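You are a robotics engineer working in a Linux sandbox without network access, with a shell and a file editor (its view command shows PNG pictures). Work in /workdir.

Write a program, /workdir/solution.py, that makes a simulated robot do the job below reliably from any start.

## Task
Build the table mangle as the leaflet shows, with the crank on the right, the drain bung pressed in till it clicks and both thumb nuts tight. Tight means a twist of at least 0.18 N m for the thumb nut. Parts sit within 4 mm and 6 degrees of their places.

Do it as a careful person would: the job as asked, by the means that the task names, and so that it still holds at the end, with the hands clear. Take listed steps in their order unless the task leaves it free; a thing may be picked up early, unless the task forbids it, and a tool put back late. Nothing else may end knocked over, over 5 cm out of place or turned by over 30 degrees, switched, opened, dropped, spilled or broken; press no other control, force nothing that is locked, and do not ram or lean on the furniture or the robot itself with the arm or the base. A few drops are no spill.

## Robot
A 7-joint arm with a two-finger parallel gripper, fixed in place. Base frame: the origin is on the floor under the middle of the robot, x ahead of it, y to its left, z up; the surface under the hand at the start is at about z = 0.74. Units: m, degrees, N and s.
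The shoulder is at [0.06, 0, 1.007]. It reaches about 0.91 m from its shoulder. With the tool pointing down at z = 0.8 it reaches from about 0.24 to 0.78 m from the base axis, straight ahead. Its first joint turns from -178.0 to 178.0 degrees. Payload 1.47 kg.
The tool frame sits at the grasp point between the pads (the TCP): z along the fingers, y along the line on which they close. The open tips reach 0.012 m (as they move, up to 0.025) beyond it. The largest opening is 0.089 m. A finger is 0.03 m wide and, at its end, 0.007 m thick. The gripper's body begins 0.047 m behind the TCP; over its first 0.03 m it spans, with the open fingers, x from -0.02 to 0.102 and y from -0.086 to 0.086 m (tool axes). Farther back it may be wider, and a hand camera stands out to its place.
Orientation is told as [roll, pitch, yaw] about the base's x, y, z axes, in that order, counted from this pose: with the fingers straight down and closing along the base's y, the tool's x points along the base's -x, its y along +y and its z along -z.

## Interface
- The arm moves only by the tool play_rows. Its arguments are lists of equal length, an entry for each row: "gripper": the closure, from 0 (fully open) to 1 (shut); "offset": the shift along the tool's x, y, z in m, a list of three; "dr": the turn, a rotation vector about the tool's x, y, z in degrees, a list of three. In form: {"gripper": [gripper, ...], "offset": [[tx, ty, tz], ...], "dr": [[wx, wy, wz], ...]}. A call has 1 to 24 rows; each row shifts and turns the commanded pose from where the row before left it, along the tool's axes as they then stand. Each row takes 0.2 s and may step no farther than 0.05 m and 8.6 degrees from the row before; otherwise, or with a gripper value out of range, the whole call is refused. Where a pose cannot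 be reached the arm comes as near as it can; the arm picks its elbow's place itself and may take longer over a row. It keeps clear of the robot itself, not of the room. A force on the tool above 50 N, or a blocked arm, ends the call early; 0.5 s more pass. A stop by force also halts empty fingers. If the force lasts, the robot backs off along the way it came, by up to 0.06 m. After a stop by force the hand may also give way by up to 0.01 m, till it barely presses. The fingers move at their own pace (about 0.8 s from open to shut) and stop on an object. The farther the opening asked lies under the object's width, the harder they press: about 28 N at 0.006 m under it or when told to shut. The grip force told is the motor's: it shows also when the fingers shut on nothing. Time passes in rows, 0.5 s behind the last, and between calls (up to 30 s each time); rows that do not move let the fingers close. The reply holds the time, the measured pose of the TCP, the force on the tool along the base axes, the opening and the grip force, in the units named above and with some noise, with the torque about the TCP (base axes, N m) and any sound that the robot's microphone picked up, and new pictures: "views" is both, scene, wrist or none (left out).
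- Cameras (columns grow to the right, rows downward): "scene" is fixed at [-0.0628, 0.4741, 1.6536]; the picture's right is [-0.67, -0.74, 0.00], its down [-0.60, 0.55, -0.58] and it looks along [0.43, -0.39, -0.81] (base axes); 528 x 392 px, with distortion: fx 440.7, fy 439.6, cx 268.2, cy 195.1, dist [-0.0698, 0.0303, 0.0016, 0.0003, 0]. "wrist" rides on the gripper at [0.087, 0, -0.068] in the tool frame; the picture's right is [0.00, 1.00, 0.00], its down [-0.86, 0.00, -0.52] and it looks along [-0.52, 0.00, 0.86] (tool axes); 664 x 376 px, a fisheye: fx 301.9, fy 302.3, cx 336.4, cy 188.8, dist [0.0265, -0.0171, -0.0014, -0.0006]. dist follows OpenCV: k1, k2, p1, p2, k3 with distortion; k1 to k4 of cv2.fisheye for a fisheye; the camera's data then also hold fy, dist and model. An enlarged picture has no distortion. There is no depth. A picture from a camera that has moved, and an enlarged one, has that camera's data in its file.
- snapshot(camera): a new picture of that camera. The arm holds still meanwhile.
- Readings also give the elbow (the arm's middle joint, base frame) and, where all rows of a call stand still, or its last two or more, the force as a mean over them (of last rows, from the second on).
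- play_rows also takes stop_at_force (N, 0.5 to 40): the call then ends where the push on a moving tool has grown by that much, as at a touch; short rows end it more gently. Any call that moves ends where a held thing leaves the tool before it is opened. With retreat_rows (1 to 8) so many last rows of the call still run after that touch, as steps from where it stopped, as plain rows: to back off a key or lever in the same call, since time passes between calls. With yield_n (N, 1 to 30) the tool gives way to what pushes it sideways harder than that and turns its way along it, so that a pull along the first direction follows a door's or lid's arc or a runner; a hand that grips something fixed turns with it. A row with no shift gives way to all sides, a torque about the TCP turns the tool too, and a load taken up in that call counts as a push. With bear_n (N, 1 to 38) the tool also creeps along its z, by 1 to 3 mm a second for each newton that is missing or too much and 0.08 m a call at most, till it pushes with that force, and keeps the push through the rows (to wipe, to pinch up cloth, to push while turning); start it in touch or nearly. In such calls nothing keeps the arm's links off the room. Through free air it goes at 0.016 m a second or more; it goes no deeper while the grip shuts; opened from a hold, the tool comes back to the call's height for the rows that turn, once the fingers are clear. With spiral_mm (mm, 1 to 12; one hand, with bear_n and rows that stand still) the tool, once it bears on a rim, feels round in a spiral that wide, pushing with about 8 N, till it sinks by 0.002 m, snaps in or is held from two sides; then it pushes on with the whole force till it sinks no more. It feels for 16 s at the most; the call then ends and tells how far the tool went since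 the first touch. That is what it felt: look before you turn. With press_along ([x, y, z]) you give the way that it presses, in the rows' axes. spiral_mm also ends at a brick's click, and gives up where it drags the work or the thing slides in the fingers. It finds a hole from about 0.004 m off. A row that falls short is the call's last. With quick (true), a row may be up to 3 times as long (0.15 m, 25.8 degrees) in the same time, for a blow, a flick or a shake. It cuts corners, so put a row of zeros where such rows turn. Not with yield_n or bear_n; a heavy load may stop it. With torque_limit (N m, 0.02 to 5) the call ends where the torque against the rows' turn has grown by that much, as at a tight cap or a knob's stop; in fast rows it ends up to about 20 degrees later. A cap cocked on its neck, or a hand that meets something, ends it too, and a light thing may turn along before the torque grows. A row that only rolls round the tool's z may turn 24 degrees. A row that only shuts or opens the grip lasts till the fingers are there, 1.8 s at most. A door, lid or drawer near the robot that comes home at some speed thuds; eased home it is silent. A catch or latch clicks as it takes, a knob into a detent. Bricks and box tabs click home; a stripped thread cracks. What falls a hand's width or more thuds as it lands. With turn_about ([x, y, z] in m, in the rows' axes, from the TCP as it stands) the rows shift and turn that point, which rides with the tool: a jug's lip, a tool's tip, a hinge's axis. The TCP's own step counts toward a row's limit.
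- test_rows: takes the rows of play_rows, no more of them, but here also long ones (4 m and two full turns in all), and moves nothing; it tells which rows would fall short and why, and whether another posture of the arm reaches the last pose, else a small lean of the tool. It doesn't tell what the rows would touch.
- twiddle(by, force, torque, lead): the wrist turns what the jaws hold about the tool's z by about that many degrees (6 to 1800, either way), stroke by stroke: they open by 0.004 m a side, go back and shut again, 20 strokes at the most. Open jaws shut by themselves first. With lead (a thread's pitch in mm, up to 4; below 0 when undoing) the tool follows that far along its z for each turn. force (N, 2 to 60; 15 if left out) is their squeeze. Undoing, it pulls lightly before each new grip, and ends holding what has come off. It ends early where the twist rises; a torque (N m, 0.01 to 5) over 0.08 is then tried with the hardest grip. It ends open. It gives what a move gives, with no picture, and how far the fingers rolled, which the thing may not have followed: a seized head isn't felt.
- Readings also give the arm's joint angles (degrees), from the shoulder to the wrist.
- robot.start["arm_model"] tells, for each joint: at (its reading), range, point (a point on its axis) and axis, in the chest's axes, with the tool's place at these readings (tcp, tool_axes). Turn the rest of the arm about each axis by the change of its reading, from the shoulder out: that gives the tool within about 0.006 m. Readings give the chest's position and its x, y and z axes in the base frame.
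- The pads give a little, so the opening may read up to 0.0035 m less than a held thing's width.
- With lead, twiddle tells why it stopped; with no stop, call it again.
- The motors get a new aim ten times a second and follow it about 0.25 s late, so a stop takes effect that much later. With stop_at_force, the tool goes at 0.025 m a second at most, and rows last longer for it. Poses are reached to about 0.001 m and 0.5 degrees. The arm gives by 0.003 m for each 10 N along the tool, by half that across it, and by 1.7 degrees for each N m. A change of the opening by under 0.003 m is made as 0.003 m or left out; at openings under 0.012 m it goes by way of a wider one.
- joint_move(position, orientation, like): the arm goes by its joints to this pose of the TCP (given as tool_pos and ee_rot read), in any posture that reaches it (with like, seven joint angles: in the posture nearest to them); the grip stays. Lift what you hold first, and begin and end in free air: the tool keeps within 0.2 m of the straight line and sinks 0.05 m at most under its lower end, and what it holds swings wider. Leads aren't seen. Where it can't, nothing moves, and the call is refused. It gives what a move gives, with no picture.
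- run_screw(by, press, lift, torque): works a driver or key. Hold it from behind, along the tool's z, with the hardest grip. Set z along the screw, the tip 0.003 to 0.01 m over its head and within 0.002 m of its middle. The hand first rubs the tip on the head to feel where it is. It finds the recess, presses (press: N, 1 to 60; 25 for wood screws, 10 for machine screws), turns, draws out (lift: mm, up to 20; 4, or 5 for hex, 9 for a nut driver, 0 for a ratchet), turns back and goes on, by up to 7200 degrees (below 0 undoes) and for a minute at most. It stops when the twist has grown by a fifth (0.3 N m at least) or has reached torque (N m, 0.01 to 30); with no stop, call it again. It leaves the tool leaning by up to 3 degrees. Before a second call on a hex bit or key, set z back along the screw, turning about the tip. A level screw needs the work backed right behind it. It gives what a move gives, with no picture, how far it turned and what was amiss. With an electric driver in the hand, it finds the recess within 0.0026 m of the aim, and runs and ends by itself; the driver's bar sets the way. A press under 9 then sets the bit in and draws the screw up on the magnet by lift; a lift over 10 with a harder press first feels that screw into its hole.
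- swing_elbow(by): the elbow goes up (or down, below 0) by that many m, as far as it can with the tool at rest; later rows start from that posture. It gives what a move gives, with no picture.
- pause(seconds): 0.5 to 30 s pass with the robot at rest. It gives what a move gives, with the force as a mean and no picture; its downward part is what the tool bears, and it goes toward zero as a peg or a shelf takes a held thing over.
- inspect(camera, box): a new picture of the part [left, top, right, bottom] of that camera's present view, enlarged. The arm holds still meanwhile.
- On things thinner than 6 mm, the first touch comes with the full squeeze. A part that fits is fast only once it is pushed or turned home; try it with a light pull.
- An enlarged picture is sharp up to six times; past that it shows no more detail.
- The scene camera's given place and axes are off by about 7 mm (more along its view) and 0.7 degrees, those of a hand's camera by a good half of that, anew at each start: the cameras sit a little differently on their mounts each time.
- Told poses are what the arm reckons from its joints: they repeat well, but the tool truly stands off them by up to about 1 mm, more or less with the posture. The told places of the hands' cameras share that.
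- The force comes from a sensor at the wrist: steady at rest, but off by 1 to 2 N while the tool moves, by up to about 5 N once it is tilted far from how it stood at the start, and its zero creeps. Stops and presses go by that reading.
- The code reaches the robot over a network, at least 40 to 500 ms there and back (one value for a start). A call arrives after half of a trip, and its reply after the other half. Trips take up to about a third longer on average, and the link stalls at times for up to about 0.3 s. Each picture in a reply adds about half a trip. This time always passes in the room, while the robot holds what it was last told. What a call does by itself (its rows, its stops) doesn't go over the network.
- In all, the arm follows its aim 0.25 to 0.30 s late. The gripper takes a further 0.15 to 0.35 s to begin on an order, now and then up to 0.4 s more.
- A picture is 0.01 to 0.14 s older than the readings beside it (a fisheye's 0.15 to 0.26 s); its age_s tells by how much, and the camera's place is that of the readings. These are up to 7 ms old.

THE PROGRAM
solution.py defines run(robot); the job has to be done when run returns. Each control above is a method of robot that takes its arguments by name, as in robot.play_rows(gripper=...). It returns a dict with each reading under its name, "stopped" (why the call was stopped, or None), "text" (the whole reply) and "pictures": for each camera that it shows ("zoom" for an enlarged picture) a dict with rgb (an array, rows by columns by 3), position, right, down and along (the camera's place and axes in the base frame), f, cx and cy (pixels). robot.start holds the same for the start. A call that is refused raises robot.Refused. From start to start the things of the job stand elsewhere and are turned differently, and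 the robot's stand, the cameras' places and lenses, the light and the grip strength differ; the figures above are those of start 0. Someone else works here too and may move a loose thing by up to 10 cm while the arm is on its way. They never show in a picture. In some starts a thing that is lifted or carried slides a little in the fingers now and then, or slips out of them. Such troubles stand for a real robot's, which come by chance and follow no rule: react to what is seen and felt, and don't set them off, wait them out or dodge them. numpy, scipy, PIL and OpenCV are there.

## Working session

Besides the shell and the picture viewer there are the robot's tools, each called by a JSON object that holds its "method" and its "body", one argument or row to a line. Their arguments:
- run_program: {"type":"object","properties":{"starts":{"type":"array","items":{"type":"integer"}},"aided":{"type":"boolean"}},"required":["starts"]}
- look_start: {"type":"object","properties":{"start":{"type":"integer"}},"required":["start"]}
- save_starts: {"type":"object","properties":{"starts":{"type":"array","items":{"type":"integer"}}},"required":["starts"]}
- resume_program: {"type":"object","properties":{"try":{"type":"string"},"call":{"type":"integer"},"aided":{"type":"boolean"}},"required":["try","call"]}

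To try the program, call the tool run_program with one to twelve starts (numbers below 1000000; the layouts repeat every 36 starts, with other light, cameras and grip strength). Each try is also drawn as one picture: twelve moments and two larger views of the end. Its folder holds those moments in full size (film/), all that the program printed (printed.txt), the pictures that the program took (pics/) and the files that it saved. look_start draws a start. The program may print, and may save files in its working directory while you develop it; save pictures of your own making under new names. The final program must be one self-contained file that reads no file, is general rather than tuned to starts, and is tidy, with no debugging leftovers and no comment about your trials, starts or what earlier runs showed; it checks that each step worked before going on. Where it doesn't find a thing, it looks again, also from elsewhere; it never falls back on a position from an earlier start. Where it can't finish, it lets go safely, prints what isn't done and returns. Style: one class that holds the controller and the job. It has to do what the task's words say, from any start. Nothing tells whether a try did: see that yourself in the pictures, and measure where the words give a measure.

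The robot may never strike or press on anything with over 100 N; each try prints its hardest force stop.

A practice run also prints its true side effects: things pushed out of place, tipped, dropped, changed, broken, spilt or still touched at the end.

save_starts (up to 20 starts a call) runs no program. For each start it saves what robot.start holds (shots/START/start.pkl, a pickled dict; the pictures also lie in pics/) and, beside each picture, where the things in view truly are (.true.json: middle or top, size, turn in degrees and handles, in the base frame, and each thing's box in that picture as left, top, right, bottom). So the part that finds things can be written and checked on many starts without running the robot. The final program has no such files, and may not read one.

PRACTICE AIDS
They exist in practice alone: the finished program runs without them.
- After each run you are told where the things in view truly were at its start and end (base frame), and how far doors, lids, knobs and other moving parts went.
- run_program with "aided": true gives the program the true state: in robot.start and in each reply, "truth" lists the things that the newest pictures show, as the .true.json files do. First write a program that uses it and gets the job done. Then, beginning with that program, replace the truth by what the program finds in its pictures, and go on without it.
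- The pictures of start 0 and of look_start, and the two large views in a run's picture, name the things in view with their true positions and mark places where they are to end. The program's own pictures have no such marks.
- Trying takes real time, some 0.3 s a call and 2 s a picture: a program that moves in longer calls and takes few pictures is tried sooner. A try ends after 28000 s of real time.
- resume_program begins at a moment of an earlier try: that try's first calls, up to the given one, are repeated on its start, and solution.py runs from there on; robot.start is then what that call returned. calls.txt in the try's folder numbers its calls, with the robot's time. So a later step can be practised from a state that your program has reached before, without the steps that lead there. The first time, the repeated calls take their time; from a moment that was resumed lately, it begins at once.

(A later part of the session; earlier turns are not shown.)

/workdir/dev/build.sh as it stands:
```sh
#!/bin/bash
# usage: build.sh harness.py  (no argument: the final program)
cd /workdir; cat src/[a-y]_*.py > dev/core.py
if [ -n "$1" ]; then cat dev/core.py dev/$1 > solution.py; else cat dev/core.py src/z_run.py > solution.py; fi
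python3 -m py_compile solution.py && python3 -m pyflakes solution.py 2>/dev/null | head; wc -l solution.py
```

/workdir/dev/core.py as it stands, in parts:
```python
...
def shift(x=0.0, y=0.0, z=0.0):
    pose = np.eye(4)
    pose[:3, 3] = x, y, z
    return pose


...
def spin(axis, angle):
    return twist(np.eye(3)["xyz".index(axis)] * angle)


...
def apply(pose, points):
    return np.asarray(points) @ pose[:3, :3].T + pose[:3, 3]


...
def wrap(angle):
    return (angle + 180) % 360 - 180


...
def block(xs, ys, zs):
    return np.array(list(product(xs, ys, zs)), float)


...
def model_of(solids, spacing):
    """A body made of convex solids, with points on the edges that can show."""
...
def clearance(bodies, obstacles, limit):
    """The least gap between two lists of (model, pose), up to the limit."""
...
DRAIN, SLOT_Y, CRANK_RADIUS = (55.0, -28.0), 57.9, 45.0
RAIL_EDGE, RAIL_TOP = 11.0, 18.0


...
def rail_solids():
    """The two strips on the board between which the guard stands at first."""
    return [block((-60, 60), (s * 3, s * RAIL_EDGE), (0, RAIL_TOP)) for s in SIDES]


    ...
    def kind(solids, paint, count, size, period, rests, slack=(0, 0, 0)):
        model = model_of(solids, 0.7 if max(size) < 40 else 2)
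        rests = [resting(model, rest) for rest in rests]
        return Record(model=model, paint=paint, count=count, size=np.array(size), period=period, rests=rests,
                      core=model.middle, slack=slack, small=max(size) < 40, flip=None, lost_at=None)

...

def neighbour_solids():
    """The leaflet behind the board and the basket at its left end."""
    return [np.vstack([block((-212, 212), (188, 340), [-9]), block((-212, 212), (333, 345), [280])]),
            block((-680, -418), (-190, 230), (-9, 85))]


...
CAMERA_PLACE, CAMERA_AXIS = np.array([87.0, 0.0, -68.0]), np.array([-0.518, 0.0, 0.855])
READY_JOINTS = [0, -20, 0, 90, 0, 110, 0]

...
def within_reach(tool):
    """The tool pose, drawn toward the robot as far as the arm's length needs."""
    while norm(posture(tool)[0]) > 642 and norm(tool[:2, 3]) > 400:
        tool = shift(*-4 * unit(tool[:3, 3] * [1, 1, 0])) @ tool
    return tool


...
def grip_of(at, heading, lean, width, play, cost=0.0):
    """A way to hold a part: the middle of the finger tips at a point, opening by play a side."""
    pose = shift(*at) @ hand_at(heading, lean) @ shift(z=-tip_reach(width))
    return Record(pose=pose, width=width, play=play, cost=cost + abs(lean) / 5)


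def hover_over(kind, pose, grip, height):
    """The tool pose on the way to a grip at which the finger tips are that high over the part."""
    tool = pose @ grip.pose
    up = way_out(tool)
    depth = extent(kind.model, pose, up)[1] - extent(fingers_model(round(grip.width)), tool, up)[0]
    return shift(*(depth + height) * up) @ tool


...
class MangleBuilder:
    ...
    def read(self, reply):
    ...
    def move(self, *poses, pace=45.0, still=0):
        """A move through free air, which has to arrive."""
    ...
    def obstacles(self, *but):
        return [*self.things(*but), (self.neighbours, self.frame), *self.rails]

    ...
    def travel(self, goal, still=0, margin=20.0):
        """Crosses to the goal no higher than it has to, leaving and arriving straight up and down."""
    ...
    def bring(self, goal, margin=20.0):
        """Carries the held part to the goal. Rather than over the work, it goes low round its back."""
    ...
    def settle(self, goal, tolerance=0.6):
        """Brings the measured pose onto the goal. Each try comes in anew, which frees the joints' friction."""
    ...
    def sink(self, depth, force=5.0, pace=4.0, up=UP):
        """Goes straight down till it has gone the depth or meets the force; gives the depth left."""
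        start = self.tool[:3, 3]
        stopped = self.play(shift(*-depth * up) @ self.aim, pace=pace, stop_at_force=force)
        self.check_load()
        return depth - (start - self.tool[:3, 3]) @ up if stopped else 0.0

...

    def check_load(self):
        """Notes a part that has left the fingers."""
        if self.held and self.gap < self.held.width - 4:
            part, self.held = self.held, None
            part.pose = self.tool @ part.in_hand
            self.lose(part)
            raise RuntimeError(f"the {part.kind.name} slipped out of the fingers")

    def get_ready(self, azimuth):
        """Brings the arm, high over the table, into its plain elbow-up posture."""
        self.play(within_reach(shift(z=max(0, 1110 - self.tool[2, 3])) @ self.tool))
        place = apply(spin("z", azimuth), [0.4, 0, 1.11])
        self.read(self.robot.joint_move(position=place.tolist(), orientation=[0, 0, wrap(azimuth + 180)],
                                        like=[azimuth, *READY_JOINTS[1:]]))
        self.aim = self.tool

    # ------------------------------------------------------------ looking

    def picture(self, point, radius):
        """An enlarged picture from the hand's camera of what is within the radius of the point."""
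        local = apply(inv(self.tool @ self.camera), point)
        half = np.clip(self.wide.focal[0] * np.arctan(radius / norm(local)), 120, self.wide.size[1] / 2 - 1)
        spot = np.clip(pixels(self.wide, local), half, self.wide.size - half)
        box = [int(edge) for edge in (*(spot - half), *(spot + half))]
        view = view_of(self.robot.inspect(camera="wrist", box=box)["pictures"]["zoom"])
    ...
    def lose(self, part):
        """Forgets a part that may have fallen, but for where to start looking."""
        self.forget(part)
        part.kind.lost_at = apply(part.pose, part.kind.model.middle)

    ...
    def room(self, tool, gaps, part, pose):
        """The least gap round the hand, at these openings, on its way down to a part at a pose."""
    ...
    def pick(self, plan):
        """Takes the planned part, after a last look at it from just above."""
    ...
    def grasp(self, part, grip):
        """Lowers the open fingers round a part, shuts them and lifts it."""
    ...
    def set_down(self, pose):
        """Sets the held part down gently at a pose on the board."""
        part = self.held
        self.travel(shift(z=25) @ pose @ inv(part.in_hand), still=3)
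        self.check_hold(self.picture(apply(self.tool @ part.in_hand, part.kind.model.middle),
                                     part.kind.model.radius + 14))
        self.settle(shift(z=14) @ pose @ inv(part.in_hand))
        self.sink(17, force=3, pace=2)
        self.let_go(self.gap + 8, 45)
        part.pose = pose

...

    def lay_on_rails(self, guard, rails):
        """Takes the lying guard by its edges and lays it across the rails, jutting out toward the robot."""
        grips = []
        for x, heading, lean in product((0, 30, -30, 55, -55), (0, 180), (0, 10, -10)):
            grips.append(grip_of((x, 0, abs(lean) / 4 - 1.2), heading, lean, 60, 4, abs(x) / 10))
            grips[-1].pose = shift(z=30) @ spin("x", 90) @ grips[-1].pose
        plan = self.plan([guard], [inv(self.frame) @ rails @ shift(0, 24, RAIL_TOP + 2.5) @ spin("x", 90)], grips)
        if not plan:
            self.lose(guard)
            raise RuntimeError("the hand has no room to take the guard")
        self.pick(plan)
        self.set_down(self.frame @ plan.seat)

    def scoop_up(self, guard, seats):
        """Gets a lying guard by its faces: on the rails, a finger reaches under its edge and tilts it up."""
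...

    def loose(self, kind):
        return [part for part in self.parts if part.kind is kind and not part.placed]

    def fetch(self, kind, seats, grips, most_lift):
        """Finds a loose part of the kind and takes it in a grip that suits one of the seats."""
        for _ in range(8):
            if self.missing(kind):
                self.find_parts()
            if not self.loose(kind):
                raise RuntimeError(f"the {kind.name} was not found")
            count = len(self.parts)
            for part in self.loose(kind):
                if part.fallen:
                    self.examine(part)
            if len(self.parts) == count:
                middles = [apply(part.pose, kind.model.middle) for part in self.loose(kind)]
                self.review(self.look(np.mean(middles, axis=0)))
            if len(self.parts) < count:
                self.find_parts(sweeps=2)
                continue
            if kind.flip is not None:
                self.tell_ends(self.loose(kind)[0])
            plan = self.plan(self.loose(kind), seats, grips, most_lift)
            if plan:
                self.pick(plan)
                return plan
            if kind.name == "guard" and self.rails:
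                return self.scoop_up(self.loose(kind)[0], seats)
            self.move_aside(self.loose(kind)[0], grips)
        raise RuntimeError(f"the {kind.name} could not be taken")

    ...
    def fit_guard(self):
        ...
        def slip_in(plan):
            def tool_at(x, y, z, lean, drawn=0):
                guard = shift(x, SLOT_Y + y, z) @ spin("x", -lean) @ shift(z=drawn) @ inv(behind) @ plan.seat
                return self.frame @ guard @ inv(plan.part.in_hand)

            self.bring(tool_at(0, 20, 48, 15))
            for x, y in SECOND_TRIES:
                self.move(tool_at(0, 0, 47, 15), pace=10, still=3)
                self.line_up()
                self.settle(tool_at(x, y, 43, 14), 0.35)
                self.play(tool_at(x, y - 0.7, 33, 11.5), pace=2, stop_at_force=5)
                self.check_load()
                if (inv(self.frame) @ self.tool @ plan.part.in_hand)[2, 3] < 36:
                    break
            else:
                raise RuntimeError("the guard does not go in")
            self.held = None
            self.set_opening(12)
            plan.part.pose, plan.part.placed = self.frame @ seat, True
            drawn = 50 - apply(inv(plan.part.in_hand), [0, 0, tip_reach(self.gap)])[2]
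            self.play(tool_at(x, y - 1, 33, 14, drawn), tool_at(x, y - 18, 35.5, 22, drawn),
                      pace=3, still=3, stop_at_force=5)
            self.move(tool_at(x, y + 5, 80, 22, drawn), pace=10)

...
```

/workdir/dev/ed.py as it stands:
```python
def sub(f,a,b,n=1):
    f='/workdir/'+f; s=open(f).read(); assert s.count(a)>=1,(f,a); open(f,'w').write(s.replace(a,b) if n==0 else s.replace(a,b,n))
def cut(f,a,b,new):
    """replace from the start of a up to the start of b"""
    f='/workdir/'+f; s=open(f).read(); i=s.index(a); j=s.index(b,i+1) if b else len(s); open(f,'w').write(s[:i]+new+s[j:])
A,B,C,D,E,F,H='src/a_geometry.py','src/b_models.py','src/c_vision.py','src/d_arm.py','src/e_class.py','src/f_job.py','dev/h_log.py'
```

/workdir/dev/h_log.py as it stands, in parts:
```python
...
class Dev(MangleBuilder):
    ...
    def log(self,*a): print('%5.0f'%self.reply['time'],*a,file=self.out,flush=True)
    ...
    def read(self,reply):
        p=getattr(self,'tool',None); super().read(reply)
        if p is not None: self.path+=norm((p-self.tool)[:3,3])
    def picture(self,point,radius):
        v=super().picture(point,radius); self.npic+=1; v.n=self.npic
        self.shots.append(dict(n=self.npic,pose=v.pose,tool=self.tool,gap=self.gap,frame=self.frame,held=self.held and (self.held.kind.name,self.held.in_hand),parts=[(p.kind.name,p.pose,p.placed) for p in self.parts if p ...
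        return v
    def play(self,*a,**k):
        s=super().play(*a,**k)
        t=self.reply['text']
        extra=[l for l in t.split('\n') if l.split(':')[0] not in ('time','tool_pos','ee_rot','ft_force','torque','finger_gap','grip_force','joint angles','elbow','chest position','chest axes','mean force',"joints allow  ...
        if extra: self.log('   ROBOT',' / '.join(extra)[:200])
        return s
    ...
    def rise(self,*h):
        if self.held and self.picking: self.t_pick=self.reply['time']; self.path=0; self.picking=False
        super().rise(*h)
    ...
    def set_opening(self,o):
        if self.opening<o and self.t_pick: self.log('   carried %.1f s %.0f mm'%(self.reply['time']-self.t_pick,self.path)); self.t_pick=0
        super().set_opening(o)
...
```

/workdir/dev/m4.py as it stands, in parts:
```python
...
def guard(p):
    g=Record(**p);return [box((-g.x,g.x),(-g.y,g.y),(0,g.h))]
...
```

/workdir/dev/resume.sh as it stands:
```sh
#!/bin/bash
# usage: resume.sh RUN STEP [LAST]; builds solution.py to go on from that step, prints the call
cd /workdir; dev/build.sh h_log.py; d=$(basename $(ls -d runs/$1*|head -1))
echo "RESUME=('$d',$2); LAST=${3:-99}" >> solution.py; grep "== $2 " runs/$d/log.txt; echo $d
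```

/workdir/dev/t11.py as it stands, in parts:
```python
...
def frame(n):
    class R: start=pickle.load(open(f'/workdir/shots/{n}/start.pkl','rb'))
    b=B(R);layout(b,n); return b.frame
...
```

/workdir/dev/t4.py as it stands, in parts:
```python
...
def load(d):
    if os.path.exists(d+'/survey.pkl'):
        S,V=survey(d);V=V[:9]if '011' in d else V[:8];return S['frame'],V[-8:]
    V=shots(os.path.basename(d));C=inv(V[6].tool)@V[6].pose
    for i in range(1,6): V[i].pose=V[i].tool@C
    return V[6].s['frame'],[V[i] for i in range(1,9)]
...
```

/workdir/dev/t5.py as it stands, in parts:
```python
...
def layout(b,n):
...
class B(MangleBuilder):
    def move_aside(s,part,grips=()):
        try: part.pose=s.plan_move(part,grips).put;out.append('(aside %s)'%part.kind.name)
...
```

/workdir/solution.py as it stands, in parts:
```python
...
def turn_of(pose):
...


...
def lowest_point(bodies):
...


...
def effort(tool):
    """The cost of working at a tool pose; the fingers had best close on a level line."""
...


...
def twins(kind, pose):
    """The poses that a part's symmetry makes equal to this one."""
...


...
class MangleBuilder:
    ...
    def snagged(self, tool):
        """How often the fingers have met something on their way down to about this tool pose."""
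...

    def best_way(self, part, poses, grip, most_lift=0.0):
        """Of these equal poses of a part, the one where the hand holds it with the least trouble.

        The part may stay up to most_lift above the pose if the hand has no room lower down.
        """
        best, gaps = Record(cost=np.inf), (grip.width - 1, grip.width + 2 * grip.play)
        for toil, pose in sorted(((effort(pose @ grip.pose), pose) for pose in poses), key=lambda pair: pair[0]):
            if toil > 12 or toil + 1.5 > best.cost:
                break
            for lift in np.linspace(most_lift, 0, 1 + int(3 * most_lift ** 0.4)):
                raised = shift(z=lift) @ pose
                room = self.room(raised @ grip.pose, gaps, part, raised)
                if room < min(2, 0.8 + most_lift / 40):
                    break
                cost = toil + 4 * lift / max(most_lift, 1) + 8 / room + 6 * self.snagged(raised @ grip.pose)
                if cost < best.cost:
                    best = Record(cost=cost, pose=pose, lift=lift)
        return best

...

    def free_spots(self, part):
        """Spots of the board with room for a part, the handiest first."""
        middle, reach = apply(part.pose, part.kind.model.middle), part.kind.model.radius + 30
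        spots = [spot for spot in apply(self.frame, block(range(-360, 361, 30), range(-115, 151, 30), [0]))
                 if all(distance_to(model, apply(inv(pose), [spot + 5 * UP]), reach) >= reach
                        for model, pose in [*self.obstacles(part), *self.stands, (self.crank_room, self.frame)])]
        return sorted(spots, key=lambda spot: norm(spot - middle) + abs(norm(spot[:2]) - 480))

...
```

```bash
cd /workdir; python3 - <<'E'
exec(open('dev/ed.py').read())
sub(B,"RAIL_EDGE, RAIL_TOP = 11.0, 18.0\n","RAIL_TOP = 14.0\n")
sub(B,"(s * 3, s * RAIL_EDGE)","(s * 3, s * 11)")
cut(B,'def neighbour_solids','','''def neighbour_solids():
    """The leaflet behind the board, the basket at its left end and the shelf overhead."""
    return [np.vstack([block((-212, 212), (188, 340), [-9]), block((-212, 212), (333, 345), [280])]),
            block((-680, -418), (-190, 230), (-9, 85)), block((-500, 500), (0, 345), (710, 740))]
''')
cut(E,'    def get_ready(','    # ------------------------------------------------------------ looking','''    def get_ready(self, azimuth):
        """Brings the arm into its plain elbow-up posture, high over the table and well before the shelf."""
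        place = apply(spin("z", azimuth), READY_PLACE)
        raised = within_reach(shift(z=max(0, place[2] - self.tool[2, 3])) @ self.tool)
        self.play(raised, shift(*place - raised[:3, 3]) @ raised)
        self.read(self.robot.joint_move(position=(place / 1000).tolist(), orientation=[0, 0, wrap(azimuth + 180)],
                                        like=[azimuth, *READY_JOINTS[1:]]))
        self.aim = self.tool

''')
sub(D,"READY_JOINTS = [0, -20, 0, 90, 0, 110, 0]","READY_PLACE, READY_JOINTS = (330, 0, 1060), (0, -35, 0, 65, 0, 100, 0)")
cut(E,'    def lay_on_rails(','    def loose(','''    def plan_tilt(self, guard, seat):
        """A way to get at a fallen guard's faces with a slanting hand, whose fingers tilt it as they shut."""
        lying = guard.pose
        for tilt, pose in product((16, -16, 32, -32), (lying, lying @ shift(z=60) @ spin("y", 180))):
            guard.pose = pose @ spin("x", tilt)
            if guard.pose[2, 2] > 0.45 and clearance([(guard.kind.model, guard.pose)], self.obstacles(guard), 1) > -2:
                play = 60 * np.sin(np.radians(abs(tilt))) + 2.5
                plan = self.plan([guard], [seat], [grip_of((x, 0, 37), 0, 0, 5, play, abs(x)) for x in (0, 30, -30)])
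                if plan:
                    return plan
        guard.pose = lying
        return None

    def plan_lay(self, guard, seat):
        """A way to take a lying guard by its edges."""
        grips = []
        for x, heading, lean in product((0, 30, -30, 55, -55), (0, 180), (0, 10, -10)):
            grips.append(grip_of((x, 0, abs(lean) / 4 - 1.2), heading, lean, 60, 4, abs(x) / 10))
            grips[-1].pose = shift(z=30) @ spin("x", 90) @ grips[-1].pose
        return self.plan([guard], [seat], grips)

    def raise_guard(self, guard):
        """Stands a fallen guard up in the open; one that lies flat first goes on the rails, its edge jutting out."""
        rails = inv(self.frame) @ self.rails[0][1]
        plan = self.plan_tilt(guard, rails @ shift(y=-55))
        if plan:
            guard.pose, guard.home = plan.take, self.frame @ plan.seat
            self.opening = plan.grip.width + 2 * plan.grip.play
            self.travel(hover_over(guard.kind, guard.pose, plan.grip, 25))
            self.grasp(guard, plan.grip)
        else:
            plan = self.plan_lay(guard, rails @ shift(0, 24, RAIL_TOP + 2.5) @ spin("x", 90))
            if not plan:
                self.lose(guard)
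                raise RuntimeError("the hand has no room to take the guard")
            self.pick(plan)
        self.set_down(self.frame @ plan.seat)
        guard.fallen = True

''')
sub(E,'''                return self.scoop_up(self.loose(kind)[0], seats)
            self.move_aside(self.loose(kind)[0], grips)
''','''                self.raise_guard(self.loose(kind)[0])
            else:
                self.move_aside(self.loose(kind)[0], grips)
''')
sub(E,"self.sink(17, force=3, pace=2)","self.sink(21, force=4, pace=2)")
sub(F,"self.bring(tool_at(0, 20, 48, 15))","self.bring(tool_at(0, 22, 56, 15))")
sub(F,"self.move(tool_at(0, 0, 47, 15), pace=10, still=3)","self.move(tool_at(0, 2, 53, 15), pace=10, still=3)")
sub(F,"self.settle(tool_at(x, y, 43, 14), 0.35)","self.settle(tool_at(x, y, 44, 14), 0.35)")
# harness: log every reply's extra lines
cut(H,"    def play(self,*a,**k):","    def check_load",'')
sub(H,"        if p is not None: self.path+=norm((p-self.tool)[:3,3])\n","""        if p is not None:
            self.path+=norm((p-self.tool)[:3,3])
            extra=[l for l in reply['text'].split('\\n') if l.split(':')[0] not in ('time','tool_pos','ee_rot','ft_force','torque','finger_gap','grip_force','joint angles','elbow','chest position','chest axes','mean force',"joints allow a turn about the tool's z of",'stops so far','hardest press of base, trunk or arm so far') and 'as much as was asked' not in l]
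            if extra: self.log('   ROBOT',' / '.join(extra)[:200],self.frame is not None and self.F(self.tool),reply['joint angles'])
""")
E
cat > dev/t10.py <<'E'
import sys; N=eval(sys.argv[1]); sys.argv[1]='[]'
exec(open('/workdir/dev/t5.py').read()); FLIP=0
for n in N:
    class R: start=pickle.load(open(f'/workdir/shots/{n}/start.pkl','rb'))
    b=B(R);layout(b,n);out=[]; k=b.kinds['guard']
    if not b.loose(k): continue
    g=b.loose(k)[0]; b.rails=[(model_of(rail_solids(),2),shift(*(g.pose-b.frame)[:2,3])@b.frame)]; rails=b.rails[0][1]
    b.parts=[g]+[Record(kind=b.kinds[nm],pose=b.frame@shift(z=z),placed=True) for nm,z in (('pan',13),('plain roller',113),('bar',171))]
    res=[]
    for pose in (rails@shift(0,24,16.5)@spin('x',90),b.frame@shift(3,75.5,1)@spin('x',10),b.frame@shift(3,95,1.5)@spin('x',35),b.frame@shift(200,100,2.5)@spin('x',90)):
        g.pose=pose; p=b.plan_tilt(g,inv(b.frame)@rails@shift(y=-55)); res.append(p and (round(p.cost,1),round(b.room(p.take@p.grip.pose,(4,5+2*p.grip.play),g,p.take),1),round(p.grip.play)))
    print(n,res)
E
python3 dev/t10.py "range(0,36,4)"
```

```text
0 [(np.float64(6.7), 10, 34), (np.float64(3.8), 10, 34), None, None]
4 [(np.float64(6.8), 10, 34), (np.float64(3.8), 10, 34), None, None]
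8 [(np.float64(6.7), 10, 34), (np.float64(3.9), 10, 34), None, None]
12 [(np.float64(6.7), 10, 34), (np.float64(3.8), 10, 34), None, None]
16 [(np.float64(6.7), 10, 34), (np.float64(3.8), 10, 34), None, None]
20 [(np.float64(6.7), 10, 34), (np.float64(3.8), 10, 34), None, None]
24 [(np.float64(8.3), 10, 34), None, None, None]
28 [(np.float64(7.3), 10, 34), (np.float64(7.0), 10, 34), None, None]
32 [(np.float64(7.9), 10, 34), (np.float64(9.3), 10, 34), None, None]
```

```bash
cd /workdir
dev/resume.sh 023_start0 13; echo "DROPS={'guard':1}; DOOM=(230,300)" >> solution.py
```

```text
1829 solution.py
  693 == 13 fit_guard () call 375 real 914
023_start0
```

{"method": "resume_program", "body": {
  "try": "023_start0",
  "call": 375
}}

```text
start 0: the program ran to its end; ended at 861 s after 89 calls; force stops 0; side effects: none; picture: runs/028_start0/film.png
truly, at the start (base frame, m): drip pan middle [0.33, 0.32, 0.759], turned -90.0 degrees; crank roller middle [0.319, -0.222, 0.771], turned 0.0 degrees; plain roller middle [0.45, 0.3, 0.776], turned -7.0 degrees; bronze bearing middle [0.425, -0.15, 0.762], turned -90.0 degrees; pressure block middle [0.522, -0.268, 0.765], turned 176.0 degrees; pressure spring middle [0.516, -0.139, 0.76], turned 144.0 degrees; bronze bearing middle [0.435, -0.227, 0.762], turned 41.0 degrees; pressure block middle [0.397, -0.294, 0.765], turned 174.0 degrees; pressure spring middle [0.385, -0.229, 0.76], turned 107.0 degrees; top bar middle [0.53, 0.305, 0.763], turned -90.0 degrees; splash guard middle [0.565, -0.24, 0.779], turned -90.0 degrees; thumb nut middle [0.514, -0.201, 0.757], turned 12.0 degrees; thumb nut middle [0.495, -0.33, 0.757], turned -90.0 degrees; drain bung middle [0.3, 0.092, 0.757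], turned 50.0 degrees; mangle leaflet middle [0.675, 0.03, 0.883], turned -90.0 degrees; mangle frame middle [0.414, 0.03, 0.846], turned -90.0 degrees
truly, at the end (base frame, m): drip pan middle [0.411, 0.03, 0.773], turned -90.0 degrees; crank roller middle [0.41, 0.005, 0.803], turned 180.0 degrees; plain roller middle [0.41, 0.03, 0.862], turned -179.0 degrees; bronze bearing middle [0.41, -0.076, 0.812], turned -90.0 degrees; pressure block middle [0.41, -0.075, 0.889], turned -90.0 degrees; pressure spring middle [0.411, -0.076, 0.908], turned -128.0 degrees; bronze bearing middle [0.41, 0.135, 0.812], turned 90.0 degrees; pressure block middle [0.41, 0.134, 0.889], turned -90.0 degrees; pressure spring middle [0.41, 0.134, 0.908], turned -124.0 degrees; top bar middle [0.41, 0.03, 0.926], turned 90.0 degrees; splash guard middle [0.468, 0.03, 0.793], turned -90.0 degrees; thumb nut middle [0.431, -0.075, 0.946], turned -33.0 degrees; thumb nut middle [0.39, 0.135, 0.946], turned -69.0 degrees; drain bung middle [0.384, -0.025, 0.776], turned 42.0 degrees; mangle frame middle [0.414, 0.03, 0.846], turned -90.0 degrees; mangle board middle [0.43, 0.03, 0.751], turned -90.0 degrees
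The mangle is built.
```

```bash
cd /workdir; cut -c1-200 runs/028*/log.txt | head -60
```

```text
  693 /workdir/runs/028_start0
  693 == 13 fit_guard () call 375 real 0
  697   plan cost 2.9 lift 0.0 take [269.5 154.5 0.2 | -0.4 0.8 -0.0] grip [0.0 0.0 59.7 | 180.0 0.0 0.0] 0.1s
  707    sink 30.0 left 0.0 F [0.4 0.8 0.3] 
  710   picked pic 2 merit 1.30 firm 0.86 moved [-0.3 -0.9 1.0 | -0.2 0.0 -0.0] gap 4.8 F [ 0.3  0.4 -0.3] grip 26.0
  714    ROBOT heard: thud [156.3 135.7 285.0 | 138.8 106.4 -6.7] [106.5, -57.3, -77.4, 87.7, -54.0, 107.8, 37.1]
  715   FORCED
  718   SLIP guard after 8.3 s, 261 mm [156.5 128.2 225.8 | -5.4 4.8 74.8] call 390
  718   FORGET guard [156.5 128.2 225.8 | -5.4 4.8 74.8] pic 2 merit 1.30 firm 0.86
  718 SAY Trouble: the guard slipped out of the fingers. pic 2 call 390
  726    frame 0.75 602 [0.1 0.0 0.2 | 0.0 0.0 0.0]
  726   seat guard pic 3 merit 0.07 sup 0.35 n 244 off 4.8 [1.4 62.1 12.7 | -0.7 -0.0 0.6]
  742     match guard 1.37 sup 0.96 n 981 [172.5 132.1 5.2 | 9.5 -36.0 -131.7] pics [4, 5, 6, 7]
  742   stock () {'fallen': True} ['guard[172.5 132.1 5.2 | 9.5 -36.0 -131.7]'] missing [] 1.8s
  756   FORGET guard [172.5 132.1 5.2 | 9.5 -36.0 -131.7] pic 10 merit 0.30 firm 0.23
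  756     match guard 1.55 sup 0.98 n 762 [172.4 132.2 5.1 | 9.4 -35.5 -131.8] pics [8, 9, 10]
  761   plan cost 7.5 lift 0.0 take [172.4 132.2 5.1 | 9.4 -35.5 -131.8] grip [0.0 0.0 59.7 | 180.0 0.0 0.0] 0.2s
  774    sink 35.2 left 28.2 F [-1.3 -0.4  1.6] 
  776   FORGET guard [173.2 132.0 3.3 | 10.7 -36.4 -131.3] pic 12 merit 0.76 firm 0.56
  776 SAY Trouble: the fingers met something at the guard. pic 12 call 419
  786    frame 0.76 616 [-0.1 0.3 0.2 | 0.0 0.0 -0.0]
  786   seat guard pic 13 merit 0.11 sup 0.49 n 289 off 4.0 [0.2 54.6 13.4 | 1.3 -0.4 0.3]
  802     match guard 1.35 sup 0.96 n 996 [172.1 134.4 0.8 | -31.3 -11.3 40.0] pics [14, 15, 16, 17]
  802   stock () {'fallen': True} ['guard[172.1 134.4 0.8 | -31.3 -11.3 40.0]'] missing [] 1.8s
  816   FORGET guard [172.1 134.4 0.8 | -31.3 -11.3 40.0] pic 20 merit 0.38 firm 0.36
  816     match guard 1.12 sup 0.83 n 893 [172.1 134.3 0.6 | -31.2 -11.6 40.1] pics [18, 19, 20]
  822   plan cost 9.0 lift 0.0 take [172.1 134.3 0.6 | 14.6 -39.2 -134.1] grip [25.0 0.0 59.7 | 180.0 0.0 0.0] 0.3s
  832    sink 29.0 left 0.0 F [ 0.1 -0.1  1.4] 
  835   picked pic 22 merit 1.28 firm 0.73 moved [0.1 -0.1 -0.1 | 0.1 0.0 0.0] gap 4.8 F [-0.1 -0.5  0.8] grip 26.8
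  841    hold guard pic 23 0.78 334 [ 0.  -0.3  0.1] [ 0.  -0.  -0.1] alt 0.78/0.78 [ 0.1 -0.3 -0. ] [ 0.  0. -0.]
  841    frame 0.73 244 [-0.0 -0.4 -0.1 | 0.0 0.0 0.0]
  846    carried 12.0 s 240 mm
  856    frame 0.79 453 [0.0 0.4 0.1 | 0.0 0.0 0.0]
  856   seat guard pic 24 merit 1.46 sup 1.00 n 283 off 0.8 [-0.5 57.0 13.3 | -0.8 -0.0 -0.1]
  856 SAY The mangle is built. pic 24 call 461
  860 mem 340 cpu 9
```

```bash
cd /workdir; python3 - <<'E'
exec(open('dev/ed.py').read())
cut(E,'    def best_way(','    def free_spots(','''    def best_way(self, part, poses, grip, most_lift=0.0, start=None):
        """Of these equal poses of a part, the one where the hand holds it with the least trouble.

        The part may stay up to most_lift above the pose if the hand has no room lower down.
        The more it has to turn from the start pose, the more it sweeps over on the way.
        """
        best, gaps = Record(cost=np.inf), (grip.width - 1, grip.width + 2 * grip.play)
        toils = [(effort(pose @ grip.pose), pose) for pose in poses]
        toils = [(toil + (0 if start is None else norm(turn_of(inv(start) @ pose)) * part.kind.model.radius / 3000), pose)
                 for toil, pose in toils if toil < 12]
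        for toil, pose in sorted(toils, key=lambda pair: pair[0]):
            if toil + 1.5 > best.cost:
                break
            for lift in np.linspace(most_lift, 0, 1 + int(3 * most_lift ** 0.4)):
                raised = shift(z=lift) @ pose
                room = self.room(raised @ grip.pose, gaps, part, raised)
                if room < min(2, 0.8 + most_lift / 40):
                    break
                cost = toil + 4 * lift / max(most_lift, 1) + 8 / room + 6 * self.snagged(raised @ grip.pose)
                if cost < best.cost:
                    best = Record(cost=cost, pose=pose, lift=lift)
        return best

    def plan(self, parts, seats, grips, most_lift=0.0):
        """The part, the grip and the ways to take it up and to put it on one of the seats that cost least."""
        best, kind = Record(cost=np.inf), parts[0].kind
        choices = [(part, twins(kind, part.pose)) for part in parts]
        if not kind.small:
            choices = [(part, [pose]) for part, poses in choices for pose in poses]
        for grip in sorted(grips, key=lambda grip: grip.cost):
            takes = [(self.best_way(part, poses, grip), part) for part, poses in choices if grip.cost < best.cost]
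            puts = [pose for seat in seats for pose in twins(kind, self.frame @ seat)
                    if abs((pose @ grip.pose)[2, 1]) < 0.3]
            for take, part in sorted(takes, key=lambda pair: pair[0].cost)[:1 if kind.small else 2]:
                if grip.cost + take.cost < best.cost:
                    put = self.best_way(part, puts, grip, most_lift, take.pose)
                    if grip.cost + take.cost + put.cost < best.cost:
                        best = Record(cost=grip.cost + take.cost + put.cost, part=part, grip=grip, take=take.pose,
                                      seat=inv(self.frame) @ put.pose, lift=put.lift)
        return best if np.isfinite(best.cost) else None

''')
sub(H,"        if p is not None:\n            self.path+=","        if p is not None:\n            if getattr(self,'held',None): self.top=max(self.top,lowest_point([(self.held.kind.model,self.tool@self.held.in_hand)])-749)\n            self.path+=")
sub(H,"npic=0;","top=0; npic=0;")
sub(H,"self.path=0; self.picking=False","self.path=0; self.top=0; self.picking=False")
sub(H,"'   carried %.1f s %.0f mm'%(self.reply['time']-self.t_pick,self.path)","'   carried %.1f s %.0f mm top %.0f'%(self.reply['time']-self.t_pick,self.path,self.top)")
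E
python3 dev/t5.py "[0,6,24,32]"; dev/build.sh h_log.py; echo "QUICK=True; DROPS={}" >> solution.py
cat > dev/sum.sh <<'E'
#!/bin/bash
# usage: sum.sh NNN : troubles of a batch
cd /workdir; for d in runs/$1*; do echo "--- $d $(tail -1 $d/log.txt)"; grep 'SAY\|SLIP\|leant\|aside\|Error\|ROBOT [^h]' $d/log.txt | grep -v "slipped out\|ROBOT stopped: the push\|ROBOT touch" | cut -c1-${2:-150} | head -${3:-14}; done
E
chmod +x dev/sum.sh
```

```text
0 0 9 pan:5 bun+:20 bea:8 bea:14 cra:2 pla:2 blo:4 blo:10 spr:11 spr:12 bar:2 nut:2 nut:2 gua:3
0 1 4 pan:11 bun+:20 cra:12
6 0 9 pan:5 bun:26 bea:8 bea:13 cra:2 pla:2 blo:3 blo:3 spr:12 spr:12 bar:4 nut:2 nut:3 gua:9
6 1 3 pan:11 bun:21 cra:11
24 0 10 pan:11 bun:24 bea:8 bea:10 cra:2 pla:2 blo:3 blo:3 spr:12 spr:12 bar:6 nut:2 nut:2 gua:7
24 1 5 pan:5 bun+:17 cra:11
32 0 11 pan:5 bun:23 bea:8 bea:14 cra:2 pla:2 blo:4 blo:5 spr:12 spr:15 bar:2 nut:3 nut+:2 gua:10
32 1 4 pan:11 bun:24 cra:11
1836 solution.py
```

{"method": "run_program", "body": {
  "starts": [4,22,23,24,25,26,27,29]
}}

```text
start 4: the program ran to its end; ended at 851 s after 431 calls; force stops 0; side effects: none; picture: runs/029_start4/film.png
truly, at the start (base frame, m): drip pan middle [0.526, -0.055, 0.759], turned 47.0 degrees; crank roller middle [0.14, -0.453, 0.771], turned -45.0 degrees; plain roller middle [0.601, -0.177, 0.776], turned -45.0 degrees; bronze bearing middle [0.285, -0.48, 0.762], turned -2.0 degrees; pressure block middle [0.151, -0.547, 0.765], turned -33.0 degrees; pressure spring middle [0.355, -0.539, 0.76], turned 76.0 degrees; bronze bearing middle [0.274, -0.574, 0.762], turned 44.0 degrees; pressure block middle [0.115, -0.582, 0.765], turned 131.0 degrees; pressure spring middle [0.305, -0.598, 0.76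], turned 110.0 degrees; top bar middle [0.661, -0.23, 0.763], turned -135.0 degrees; splash guard middle [0.301, -0.64, 0.779], turned -135.0 degrees; thumb nut middle [0.203, -0.583, 0.757], turned -171.0 degrees; thumb nut middle [0.187, -0.654, 0.757], turned -135.0 degrees; drain bung middle [0.396, -0.143, 0.757], turned 98.0 degrees
truly, at the end (base frame, m): drip pan middle [0.382, -0.341, 0.773], turned -135.0 degrees; crank roller middle [0.362, -0.358, 0.803], turned 135.0 degrees; plain roller middle [0.382, -0.34, 0.862], turned 135.0 degrees; bronze bearing middle [0.307, -0.413, 0.812], turned 45.0 degrees; pressure block middle [0.456, -0.265, 0.889], turned 45.0 degrees; pressure spring middle [0.455, -0.264, 0.907], turned 144.0 degrees; bronze bearing middle [0.456, -0.265, 0.812], turned 45.0 degrees; pressure block middle [0.307, -0.414, 0.889], turned -135.0 degrees; pressure spring middle [0.306, -0.414, 0.907], turned 95.0 degrees; top bar middle [0.382, -0.34, 0.926], turned -135.0 degrees; splash guard middle [0.423, -0.38, 0.793], turned -135.0 degrees; thumb nut middle [0.442, -0.251, 0.946], turned -173.0 degrees; thumb nut middle [0.322, -0.428, 0.946], turned -140.0 degrees; drain bung middle [0.324, -0.36, 0.776], turned -26.0 degrees; mangle frame middle [0.385, -0.342, 0.846], turned -135.0 degrees; mangle board middle [0.396, -0.354, 0.751], turned -135.0 degrees
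The mangle is built.

start 22: the program ran to its end; ended at 8 s after 5 calls; force stops 0; side effects: none; picture: runs/029_start22/film.png
truly, at the start (base frame, m): drip pan middle [0.113, 0.566, 0.759], turned -45.0 degrees; crank roller middle [0.488, 0.175, 0.771], turned 45.0 degrees; plain roller middle [0.212, 0.636, 0.776], turned 45.0 degrees; bronze bearing middle [0.497, 0.309, 0.762], turned 158.0 degrees; pressure block middle [0.571, 0.291, 0.765], turned -55.0 degrees; pressure spring middle [0.524, 0.349, 0.76], turned -127.0 degrees; bronze bearing middle [0.633, 0.332, 0.762], turned 44.0 degrees; pressure block middle [0.64, 0.173, 0.765], turned -45.0 degrees; pressure spring middle [0.549, 0.255, 0.76], turned -136.0 degrees; top bar middle [0.265, 0.697, 0.763], turned -45.0 degrees; splash guard middle [0.675, 0.336, 0.779], turned -45.0 degrees; thumb nut middle [0.662, 0.283, 0.757], turned 54.0 degrees; thumb nut middle [0.689, 0.223, 0.757], turned -45.0 degrees; drain bung middle [0.275, 0.362, 0.757], turned -121.0 degrees; mangle frame middle [0.378, 0.42, 0.846], turned -45.0 degrees; mangle board middle [0.389, 0.431, 0.751], turned -45.0 degrees
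truly, at the end (base frame, m): drip pan middle [0.113, 0.566, 0.759], turned -45.0 degrees; crank roller middle [0.488, 0.175, 0.771], turned 45.0 degrees; plain roller middle [0.212, 0.636, 0.776], turned 45.0 degrees; bronze bearing middle [0.497, 0.309, 0.762], turned 158.0 degrees; pressure block middle [0.571, 0.291, 0.765], turned -55.0 degrees; pressure spring middle [0.524, 0.349, 0.76], turned -127.0 degrees; bronze bearing middle [0.633, 0.332, 0.762], turned 44.0 degrees; pressure block middle [0.64, 0.173, 0.765], turned -45.0 degrees; pressure spring middle [0.549, 0.255, 0.76], turned -136.0 degrees; top bar middle [0.265, 0.697, 0.763], turned -45.0 degrees; splash guard middle [0.675, 0.336, 0.779], turned -45.0 degrees; thumb nut middle [0.662, 0.283, 0.757], turned 54.0 degrees; thumb nut middle [0.689, 0.223, 0.757], turned -45.0 degrees; drain bung middle [0.275, 0.362, 0.757], turned -121.0 degrees; mangle frame middle [0.378, 0.42, 0.846], turned -45.0 degrees; mangle board middle [0.389, 0.431, 0.751], turned -45.0 degrees
Stopped: it found no way there; nothing moved. Not done: the drip pan, the drain bung, the left bearing, the right bearing, the crank roller, the plain roller, the left pressure block, the right pressure block, the left spring, the right spring, the top bar, the left thumb nut, the right thumb nut, the splash guard.

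start 23: the program ran to its end; ended at 1141 s after 586 calls; force stops 0; side effects: none; picture: runs/029_start23/film.png
truly, at the start (base frame, m): drip pan middle [0.33, 0.27, 0.759], turned -90.0 degrees; crank roller middle [0.319, -0.272, 0.771], turned 0.0 degrees; plain roller middle [0.45, 0.25, 0.776], turned 0.0 degrees; bronze bearing middle [0.45, -0.203, 0.762], turned -96.0 degrees; pressure block middle [0.502, -0.245, 0.765], turned 159.0 degrees; pressure spring middle [0.532, -0.185, 0.76], turned 65.0 degrees; bronze bearing middle [0.446, -0.248, 0.762], turned 13.0 degrees; pressure block middle [0.481, -0.314, 0.765], turned 175.0 degrees; pressure spring middle [0.407, -0.277, 0.76], turned -110.0 degrees; top bar middle [0.53, 0.255, 0.763], turned -90.0 degrees; splash guard middle [0.565, -0.29, 0.779], turned -90.0 degrees; thumb nut middle [0.527, -0.319, 0.757], turned -168.0 degrees; thumb nut middle [0.495, -0.38, 0.757], turned -90.0 degrees; drain bung middle [0.298, -0.001, 0.757], turned -166.0 degrees; mangle leaflet middle [0.675, -0.02, 0.883], turned -90.0 degrees; mangle frame middle [0.414, -0.02, 0.846], turned -90.0 degrees
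truly, at the end (base frame, m): drip pan middle [0.412, -0.02, 0.773], turned -90.0 degrees; crank roller middle [0.408, -0.046, 0.803], turned 180.0 degrees; plain roller middle [0.41, -0.02, 0.861], turned 0.0 degrees; bronze bearing middle [0.41, -0.125, 0.812], turned -90.0 degrees; pressure block middle [0.41, -0.125, 0.889], turned -90.0 degrees; pressure spring middle [0.411, -0.124, 0.907], turned 125.0 degrees; bronze bearing middle [0.41, 0.085, 0.812], turned 90.0 degrees; pressure block middle [0.41, 0.085, 0.889], turned -90.0 degrees; top bar middle [0.41, -0.021, 0.926], turned -90.0 degrees; splash guard middle [0.565, -0.29, 0.779], turned -90.0 degrees; thumb nut middle [0.492, 0.036, 0.763], turned -25.0 degrees; thumb nut middle [0.39, 0.085, 0.946], turned -67.0 degrees; drain bung middle [0.384, -0.075, 0.776], turned 19.0 degrees; mangle frame middle [0.414, -0.02, 0.846], turned -90.0 degrees; mangle board middle [0.43, -0.02, 0.751], turned -90.0 degrees; mangle leaflet middle [0.675, -0.02, 0.883], turned -90.0 degrees
Stopped: a step went wrong too often. Not done: the right thumb nut, the splash guard.

start 24: the program ran to its end; ended at 7 s after 5 calls; force stops 0; side effects: none; picture: runs/029_start24/film.png
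truly, at the start (base frame, m): drip pan middle [0.089, 0.567, 0.759], turned 137.0 degrees; crank roller middle [0.488, 0.175, 0.771], turned 45.0 degrees; plain roller middle [0.212, 0.636, 0.776], turned 45.0 degrees; bronze bearing middle [0.491, 0.286, 0.762], turned -150.0 degrees; pressure block middle [0.597, 0.216, 0.765], turned -45.0 degrees; pressure spring middle [0.602, 0.425, 0.76], turned -56.0 degrees; bronze bearing middle [0.552, 0.25, 0.762], turned -15.0 degrees; pressure block middle [0.64, 0.173, 0.765], turned -45.0 degrees; pressure spring middle [0.605, 0.308, 0.76], turned -45.0 degrees; top bar middle [0.265, 0.697, 0.763], turned -45.0 degrees; splash guard middle [0.675, 0.336, 0.779], turned -45.0 degrees; thumb nut middle [0.663, 0.288, 0.757], turned 93.0 degrees; thumb nut middle [0.674, 0.22, 0.757], turned -72.0 degrees; drain bung middle [0.168, 0.424, 0.757], turned 116.0 degrees; mangle frame middle [0.378, 0.42, 0.846], turned -45.0 degrees; mangle board middle [0.389, 0.431, 0.751], turned -45.0 degrees
truly, at the end (base frame, m): drip pan middle [0.089, 0.567, 0.759], turned 137.0 degrees; crank roller middle [0.488, 0.175, 0.771], turned 45.0 degrees; plain roller middle [0.212, 0.636, 0.776], turned 45.0 degrees; bronze bearing middle [0.491, 0.286, 0.762], turned -150.0 degrees; pressure block middle [0.597, 0.216, 0.765], turned -45.0 degrees; pressure spring middle [0.602, 0.425, 0.76], turned -56.0 degrees; bronze bearing middle [0.552, 0.25, 0.762], turned -15.0 degrees; pressure block middle [0.64, 0.173, 0.765], turned -45.0 degrees; pressure spring middle [0.605, 0.308, 0.76], turned -45.0 degrees; top bar middle [0.265, 0.697, 0.763], turned -45.0 degrees; splash guard middle [0.675, 0.336, 0.779], turned -45.0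 degrees; thumb nut middle [0.663, 0.288, 0.757], turned 93.0 degrees; thumb nut middle [0.674, 0.22, 0.757], turned -72.0 degrees; drain bung middle [0.168, 0.424, 0.757], turned 116.0 degrees; mangle frame middle [0.378, 0.42, 0.846], turned -45.0 degrees; mangle board middle [0.389, 0.431, 0.751], turned -45.0 degrees
Stopped: it found no way there; nothing moved. Not done: the drip pan, the drain bung, the left bearing, the right bearing, the crank roller, the plain roller, the left pressure block, the right pressure block, the left spring, the right spring, the top bar, the left thumb nut, the right thumb nut, the splash guard.

start 25: the program ran to its end; ended at 743 s after 385 calls; force stops 0; side effects: none; picture: runs/029_start25/film.png
truly, at the start (base frame, m): drip pan middle [0.495, -0.042, 0.759], turned -135.0 degrees; crank roller middle [0.104, -0.418, 0.771], turned -45.0 degrees; plain roller middle [0.566, -0.141, 0.776], turned -45.0 degrees; bronze bearing middle [0.246, -0.454, 0.762], turned 101.0 degrees; pressure block middle [0.141, -0.5, 0.765], turned -157.0 degrees; pressure spring middle [0.334, -0.503, 0.76], turned 159.0 degrees; bronze bearing middle [0.194, -0.52, 0.762], turned 163.0 degrees; pressure block middle [0.104, -0.544, 0.765], turned -162.0 degrees; pressure spring middle [0.254, -0.534, 0.76], turned -156.0 degrees; top bar middle [0.626, -0.194, 0.763], turned -135.0 degrees; splash guard middle [0.265, -0.605, 0.779], turned -135.0 degrees; thumb nut middle [0.211, -0.602, 0.757], turned 98.0 degrees; thumb nut middle [0.14, -0.61, 0.757], turned -35.0 degrees; drain bung middle [0.351, -0.133, 0.757], turned 18.0 degrees; mangle frame middle [0.349, -0.307, 0.846], turned -135.0 degrees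; mangle board middle [0.361, -0.318, 0.751], turned -135.0 degrees
truly, at the end (base frame, m): drip pan middle [0.346, -0.304, 0.773], turned -135.0 degrees; crank roller middle [0.104, -0.417, 0.77], turned -45.0 degrees; plain roller middle [0.566, -0.141, 0.776], turned -45.0 degrees; bronze bearing middle [0.246, -0.454, 0.762], turned 101.0 degrees; pressure block middle [0.141, -0.5, 0.765], turned -157.0 degrees; pressure spring middle [0.334, -0.503, 0.76], turned 159.0 degrees; bronze bearing middle [0.194, -0.52, 0.762], turned 163.0 degrees; pressure block middle [0.104, -0.544, 0.765], turned -162.0 degrees; pressure spring middle [0.254, -0.534, 0.76], turned -156.0 degrees; top bar middle [0.626, -0.194, 0.763], turned -135.0 degrees; splash guard middle [0.265, -0.605, 0.779], turned -135.0 degrees; thumb nut middle [0.211, -0.602, 0.757], turned 98.0 degrees; thumb nut middle [0.14, -0.609, 0.757], turned -35.0 degrees; drain bung middle [0.288, -0.323, 0.778], turned -10.0 degrees; mangle frame middle [0.349, -0.307, 0.846], turned -135.0 degrees; mangle board middle [0.36, -0.318, 0.751], turned -135.0 degrees
Stopped: a step went wrong too often. Not done: the drain bung, the left bearing, the right bearing, the crank roller, the plain roller, the left pressure block, the right pressure block, the left spring, the right spring, the top bar, the left thumb nut, the right thumb nut, the splash guard.

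start 26: the program ran to its end; ended at 8 s after 5 calls; force stops 0; side effects: none; picture: runs/029_start26/film.png
truly, at the start (base frame, m): drip pan middle [0.113, 0.566, 0.759], turned -45.0 degrees; crank roller middle [0.488, 0.175, 0.771], turned 45.0 degrees; plain roller middle [0.212, 0.636, 0.776], turned 45.0 degrees; bronze bearing middle [0.493, 0.311, 0.762], turned -30.0 degrees; pressure block middle [0.574, 0.198, 0.765], turned 86.0 degrees; pressure spring middle [0.59, 0.423, 0.76], turned -93.0 degrees; bronze bearing middle [0.541, 0.26, 0.762], turned 77.0 degrees; pressure block middle [0.631, 0.154, 0.765], turned -73.0 degrees; pressure spring middle [0.578, 0.303, 0.76], turned 166.0 degrees; top bar middle [0.265, 0.697, 0.763], turned -45.0 degrees; splash guard middle [0.675, 0.336, 0.779], turned -45.0 degrees; thumb nut middle [0.647, 0.265, 0.757], turned -45.0 degrees; thumb nut middle [0.689, 0.223, 0.757], turned -45.0 degrees; drain bung middle [0.262, 0.356, 0.757], turned -103.0 degrees
truly, at the end (base frame, m): drip pan middle [0.113, 0.566, 0.759], turned -45.0 degrees; crank roller middle [0.488, 0.175, 0.771], turned 45.0 degrees; plain roller middle [0.212, 0.636, 0.776], turned 45.0 degrees; bronze bearing middle [0.493, 0.311, 0.762], turned -30.0 degrees; pressure block middle [0.574, 0.198, 0.765], turned 86.0 degrees; pressure spring middle [0.59, 0.423, 0.76], turned -93.0 degrees; bronze bearing middle [0.541, 0.26, 0.762], turned 77.0 degrees; pressure block middle [0.631, 0.154, 0.765], turned -73.0 degrees; pressure spring middle [0.578, 0.303, 0.76], turned 166.0 degrees; top bar middle [0.265, 0.697, 0.763], turned -45.0 degrees; splash guard middle [0.675, 0.336, 0.779], turned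 -45.0 degrees; thumb nut middle [0.647, 0.265, 0.757], turned -45.0 degrees; thumb nut middle [0.689, 0.223, 0.757], turned -45.0 degrees; drain bung middle [0.262, 0.356, 0.757], turned -103.0 degrees; mangle frame middle [0.378, 0.42, 0.846], turned -45.0 degrees; mangle board middle [0.389, 0.431, 0.751], turned -45.0 degrees
Stopped: it found no way there; nothing moved. Not done: the drip pan, the drain bung, the left bearing, the right bearing, the crank roller, the plain roller, the left pressure block, the right pressure block, the left spring, the right spring, the top bar, the left thumb nut, the right thumb nut, the splash guard.

start 27: the program ran to its end; ended at 7 s after 5 calls; force stops 0; side effects: none; picture: runs/029_start27/film.png
truly, at the start (base frame, m): drip pan middle [0.042, 0.495, 0.759], turned -45.0 degrees; crank roller middle [0.418, 0.104, 0.771], turned 45.0 degrees; plain roller middle [0.141, 0.566, 0.776], turned 45.0 degrees; bronze bearing middle [0.423, 0.199, 0.762], turned -42.0 degrees; pressure block middle [0.527, 0.145, 0.765], turned -45.0 degrees; pressure spring middle [0.549, 0.068, 0.76], turned 34.0 degrees; bronze bearing middle [0.484, 0.187, 0.762], turned -45.0 degrees; pressure block middle [0.569, 0.103, 0.765], turned -45.0 degrees; pressure spring middle [0.503, 0.248, 0.76], turned 98.0 degrees; top bar middle [0.194, 0.626, 0.763], turned -45.0 degrees; splash guard middle [0.605, 0.265, 0.779], turned -45.0 degrees; thumb nut middle [0.576, 0.195, 0.757], turned -45.0 degrees; thumb nut middle [0.629, 0.17, 0.757], turned -83.0 degrees; drain bung middle [0.144, 0.335, 0.757], turned -158.0 degrees; mangle frame middle [0.307, 0.349, 0.846], turned -45.0 degrees; mangle board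 middle [0.318, 0.361, 0.751], turned -45.0 degrees
truly, at the end (base frame, m): drip pan middle [0.042, 0.495, 0.759], turned -45.0 degrees; crank roller middle [0.418, 0.104, 0.771], turned 45.0 degrees; plain roller middle [0.141, 0.566, 0.776], turned 45.0 degrees; bronze bearing middle [0.423, 0.199, 0.762], turned -42.0 degrees; pressure block middle [0.527, 0.145, 0.765], turned -45.0 degrees; pressure spring middle [0.549, 0.068, 0.76], turned 34.0 degrees; bronze bearing middle [0.484, 0.187, 0.762], turned -45.0 degrees; pressure block middle [0.569, 0.103, 0.765], turned -45.0 degrees; pressure spring middle [0.503, 0.248, 0.76], turned 98.0 degrees; top bar middle [0.194, 0.626, 0.763], turned -45.0 degrees; splash guard middle [0.605, 0.265, 0.779], turned -45.0 degrees; thumb nut middle [0.576, 0.195, 0.757], turned -45.0 degrees; thumb nut middle [0.629, 0.17, 0.757], turned -83.0 degrees; drain bung middle [0.144, 0.335, 0.757], turned -158.0 degrees; mangle frame middle [0.307, 0.349, 0.846], turned -45.0 degrees; mangle board middle [0.318, 0.361, 0.751], turned -45.0 degrees
Stopped: it found no way there; nothing moved. Not done: the drip pan, the drain bung, the left bearing, the right bearing, the crank roller, the plain roller, the left pressure block, the right pressure block, the left spring, the right spring, the top bar, the left thumb nut, the right thumb nut, the splash guard.

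start 29: the program ran to its end; ended at 6 s after 5 calls; force stops 0; side effects: none; picture: runs/029_start29/film.png
truly, at the start (base frame, m): drip pan middle [0.113, 0.495, 0.759], turned -45.0 degrees; crank roller middle [0.488, 0.104, 0.771], turned 45.0 degrees; plain roller middle [0.212, 0.566, 0.776], turned 45.0 degrees; bronze bearing middle [0.518, 0.211, 0.762], turned -127.0 degrees; pressure block middle [0.619, 0.145, 0.765], turned 17.0 degrees; pressure spring middle [0.585, 0.276, 0.76], turned -148.0 degrees; bronze bearing middle [0.554, 0.164, 0.762], turned -40.0 degrees; pressure block middle [0.64, 0.103, 0.765], turned -45.0 degrees; pressure spring middle [0.605, 0.237, 0.76], turned -45.0 degrees; top bar middle [0.265, 0.626, 0.763], turned -45.0 degrees; splash guard middle [0.675, 0.265, 0.779], turned -45.0 degrees; thumb nut middle [0.647, 0.195, 0.757], turned -45.0 degrees; thumb nut middle [0.689, 0.152, 0.757], turned -45.0 degrees; drain bung middle [0.236, 0.325, 0.757], turned -120.0 degrees; mangle frame middle [0.378, 0.349, 0.846], turned -45.0 degrees; mangle board middle [0.389, 0.361, 0.751], turned -45.0 degrees
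truly, at the end (base frame, m): drip pan middle [0.113, 0.495, 0.759], turned -45.0 degrees; crank roller middle [0.488, 0.104, 0.771], turned 45.0 degrees; plain roller middle [0.212, 0.566, 0.776], turned 45.0 degrees; bronze bearing middle [0.518, 0.211, 0.762], turned -127.0 degrees; pressure block middle [0.619, 0.145, 0.765], turned 17.0 degrees; bronze bearing middle [0.554, 0.164, 0.762], turned -40.0 degrees; pressure block middle [0.64, 0.103, 0.765], turned -45.0 degrees; pressure spring middle [0.605, 0.237, 0.76], turned -45.0 degrees; top bar middle [0.265, 0.626, 0.763], turned -45.0 degrees; splash guard middle [0.675, 0.265, 0.779], turned -45.0 degrees; thumb nut middle [0.647, 0.195, 0.757], turned -45.0 degrees; thumb nut middle [0.689, 0.152, 0.757], turned -45.0 degrees; drain bung middle [0.236, 0.325, 0.757], turned -120.0 degrees; mangle frame middle [0.378, 0.349, 0.846], turned -45.0 degrees; mangle board middle [0.389, 0.361, 0.751], turned -45.0 degrees
Stopped: it found no way there; nothing moved. Not done: the drip pan, the drain bung, the left bearing, the right bearing, the crank roller, the plain roller, the left pressure block, the right pressure block, the left spring, the right spring, the top bar, the left thumb nut, the right thumb nut, the splash guard.
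```

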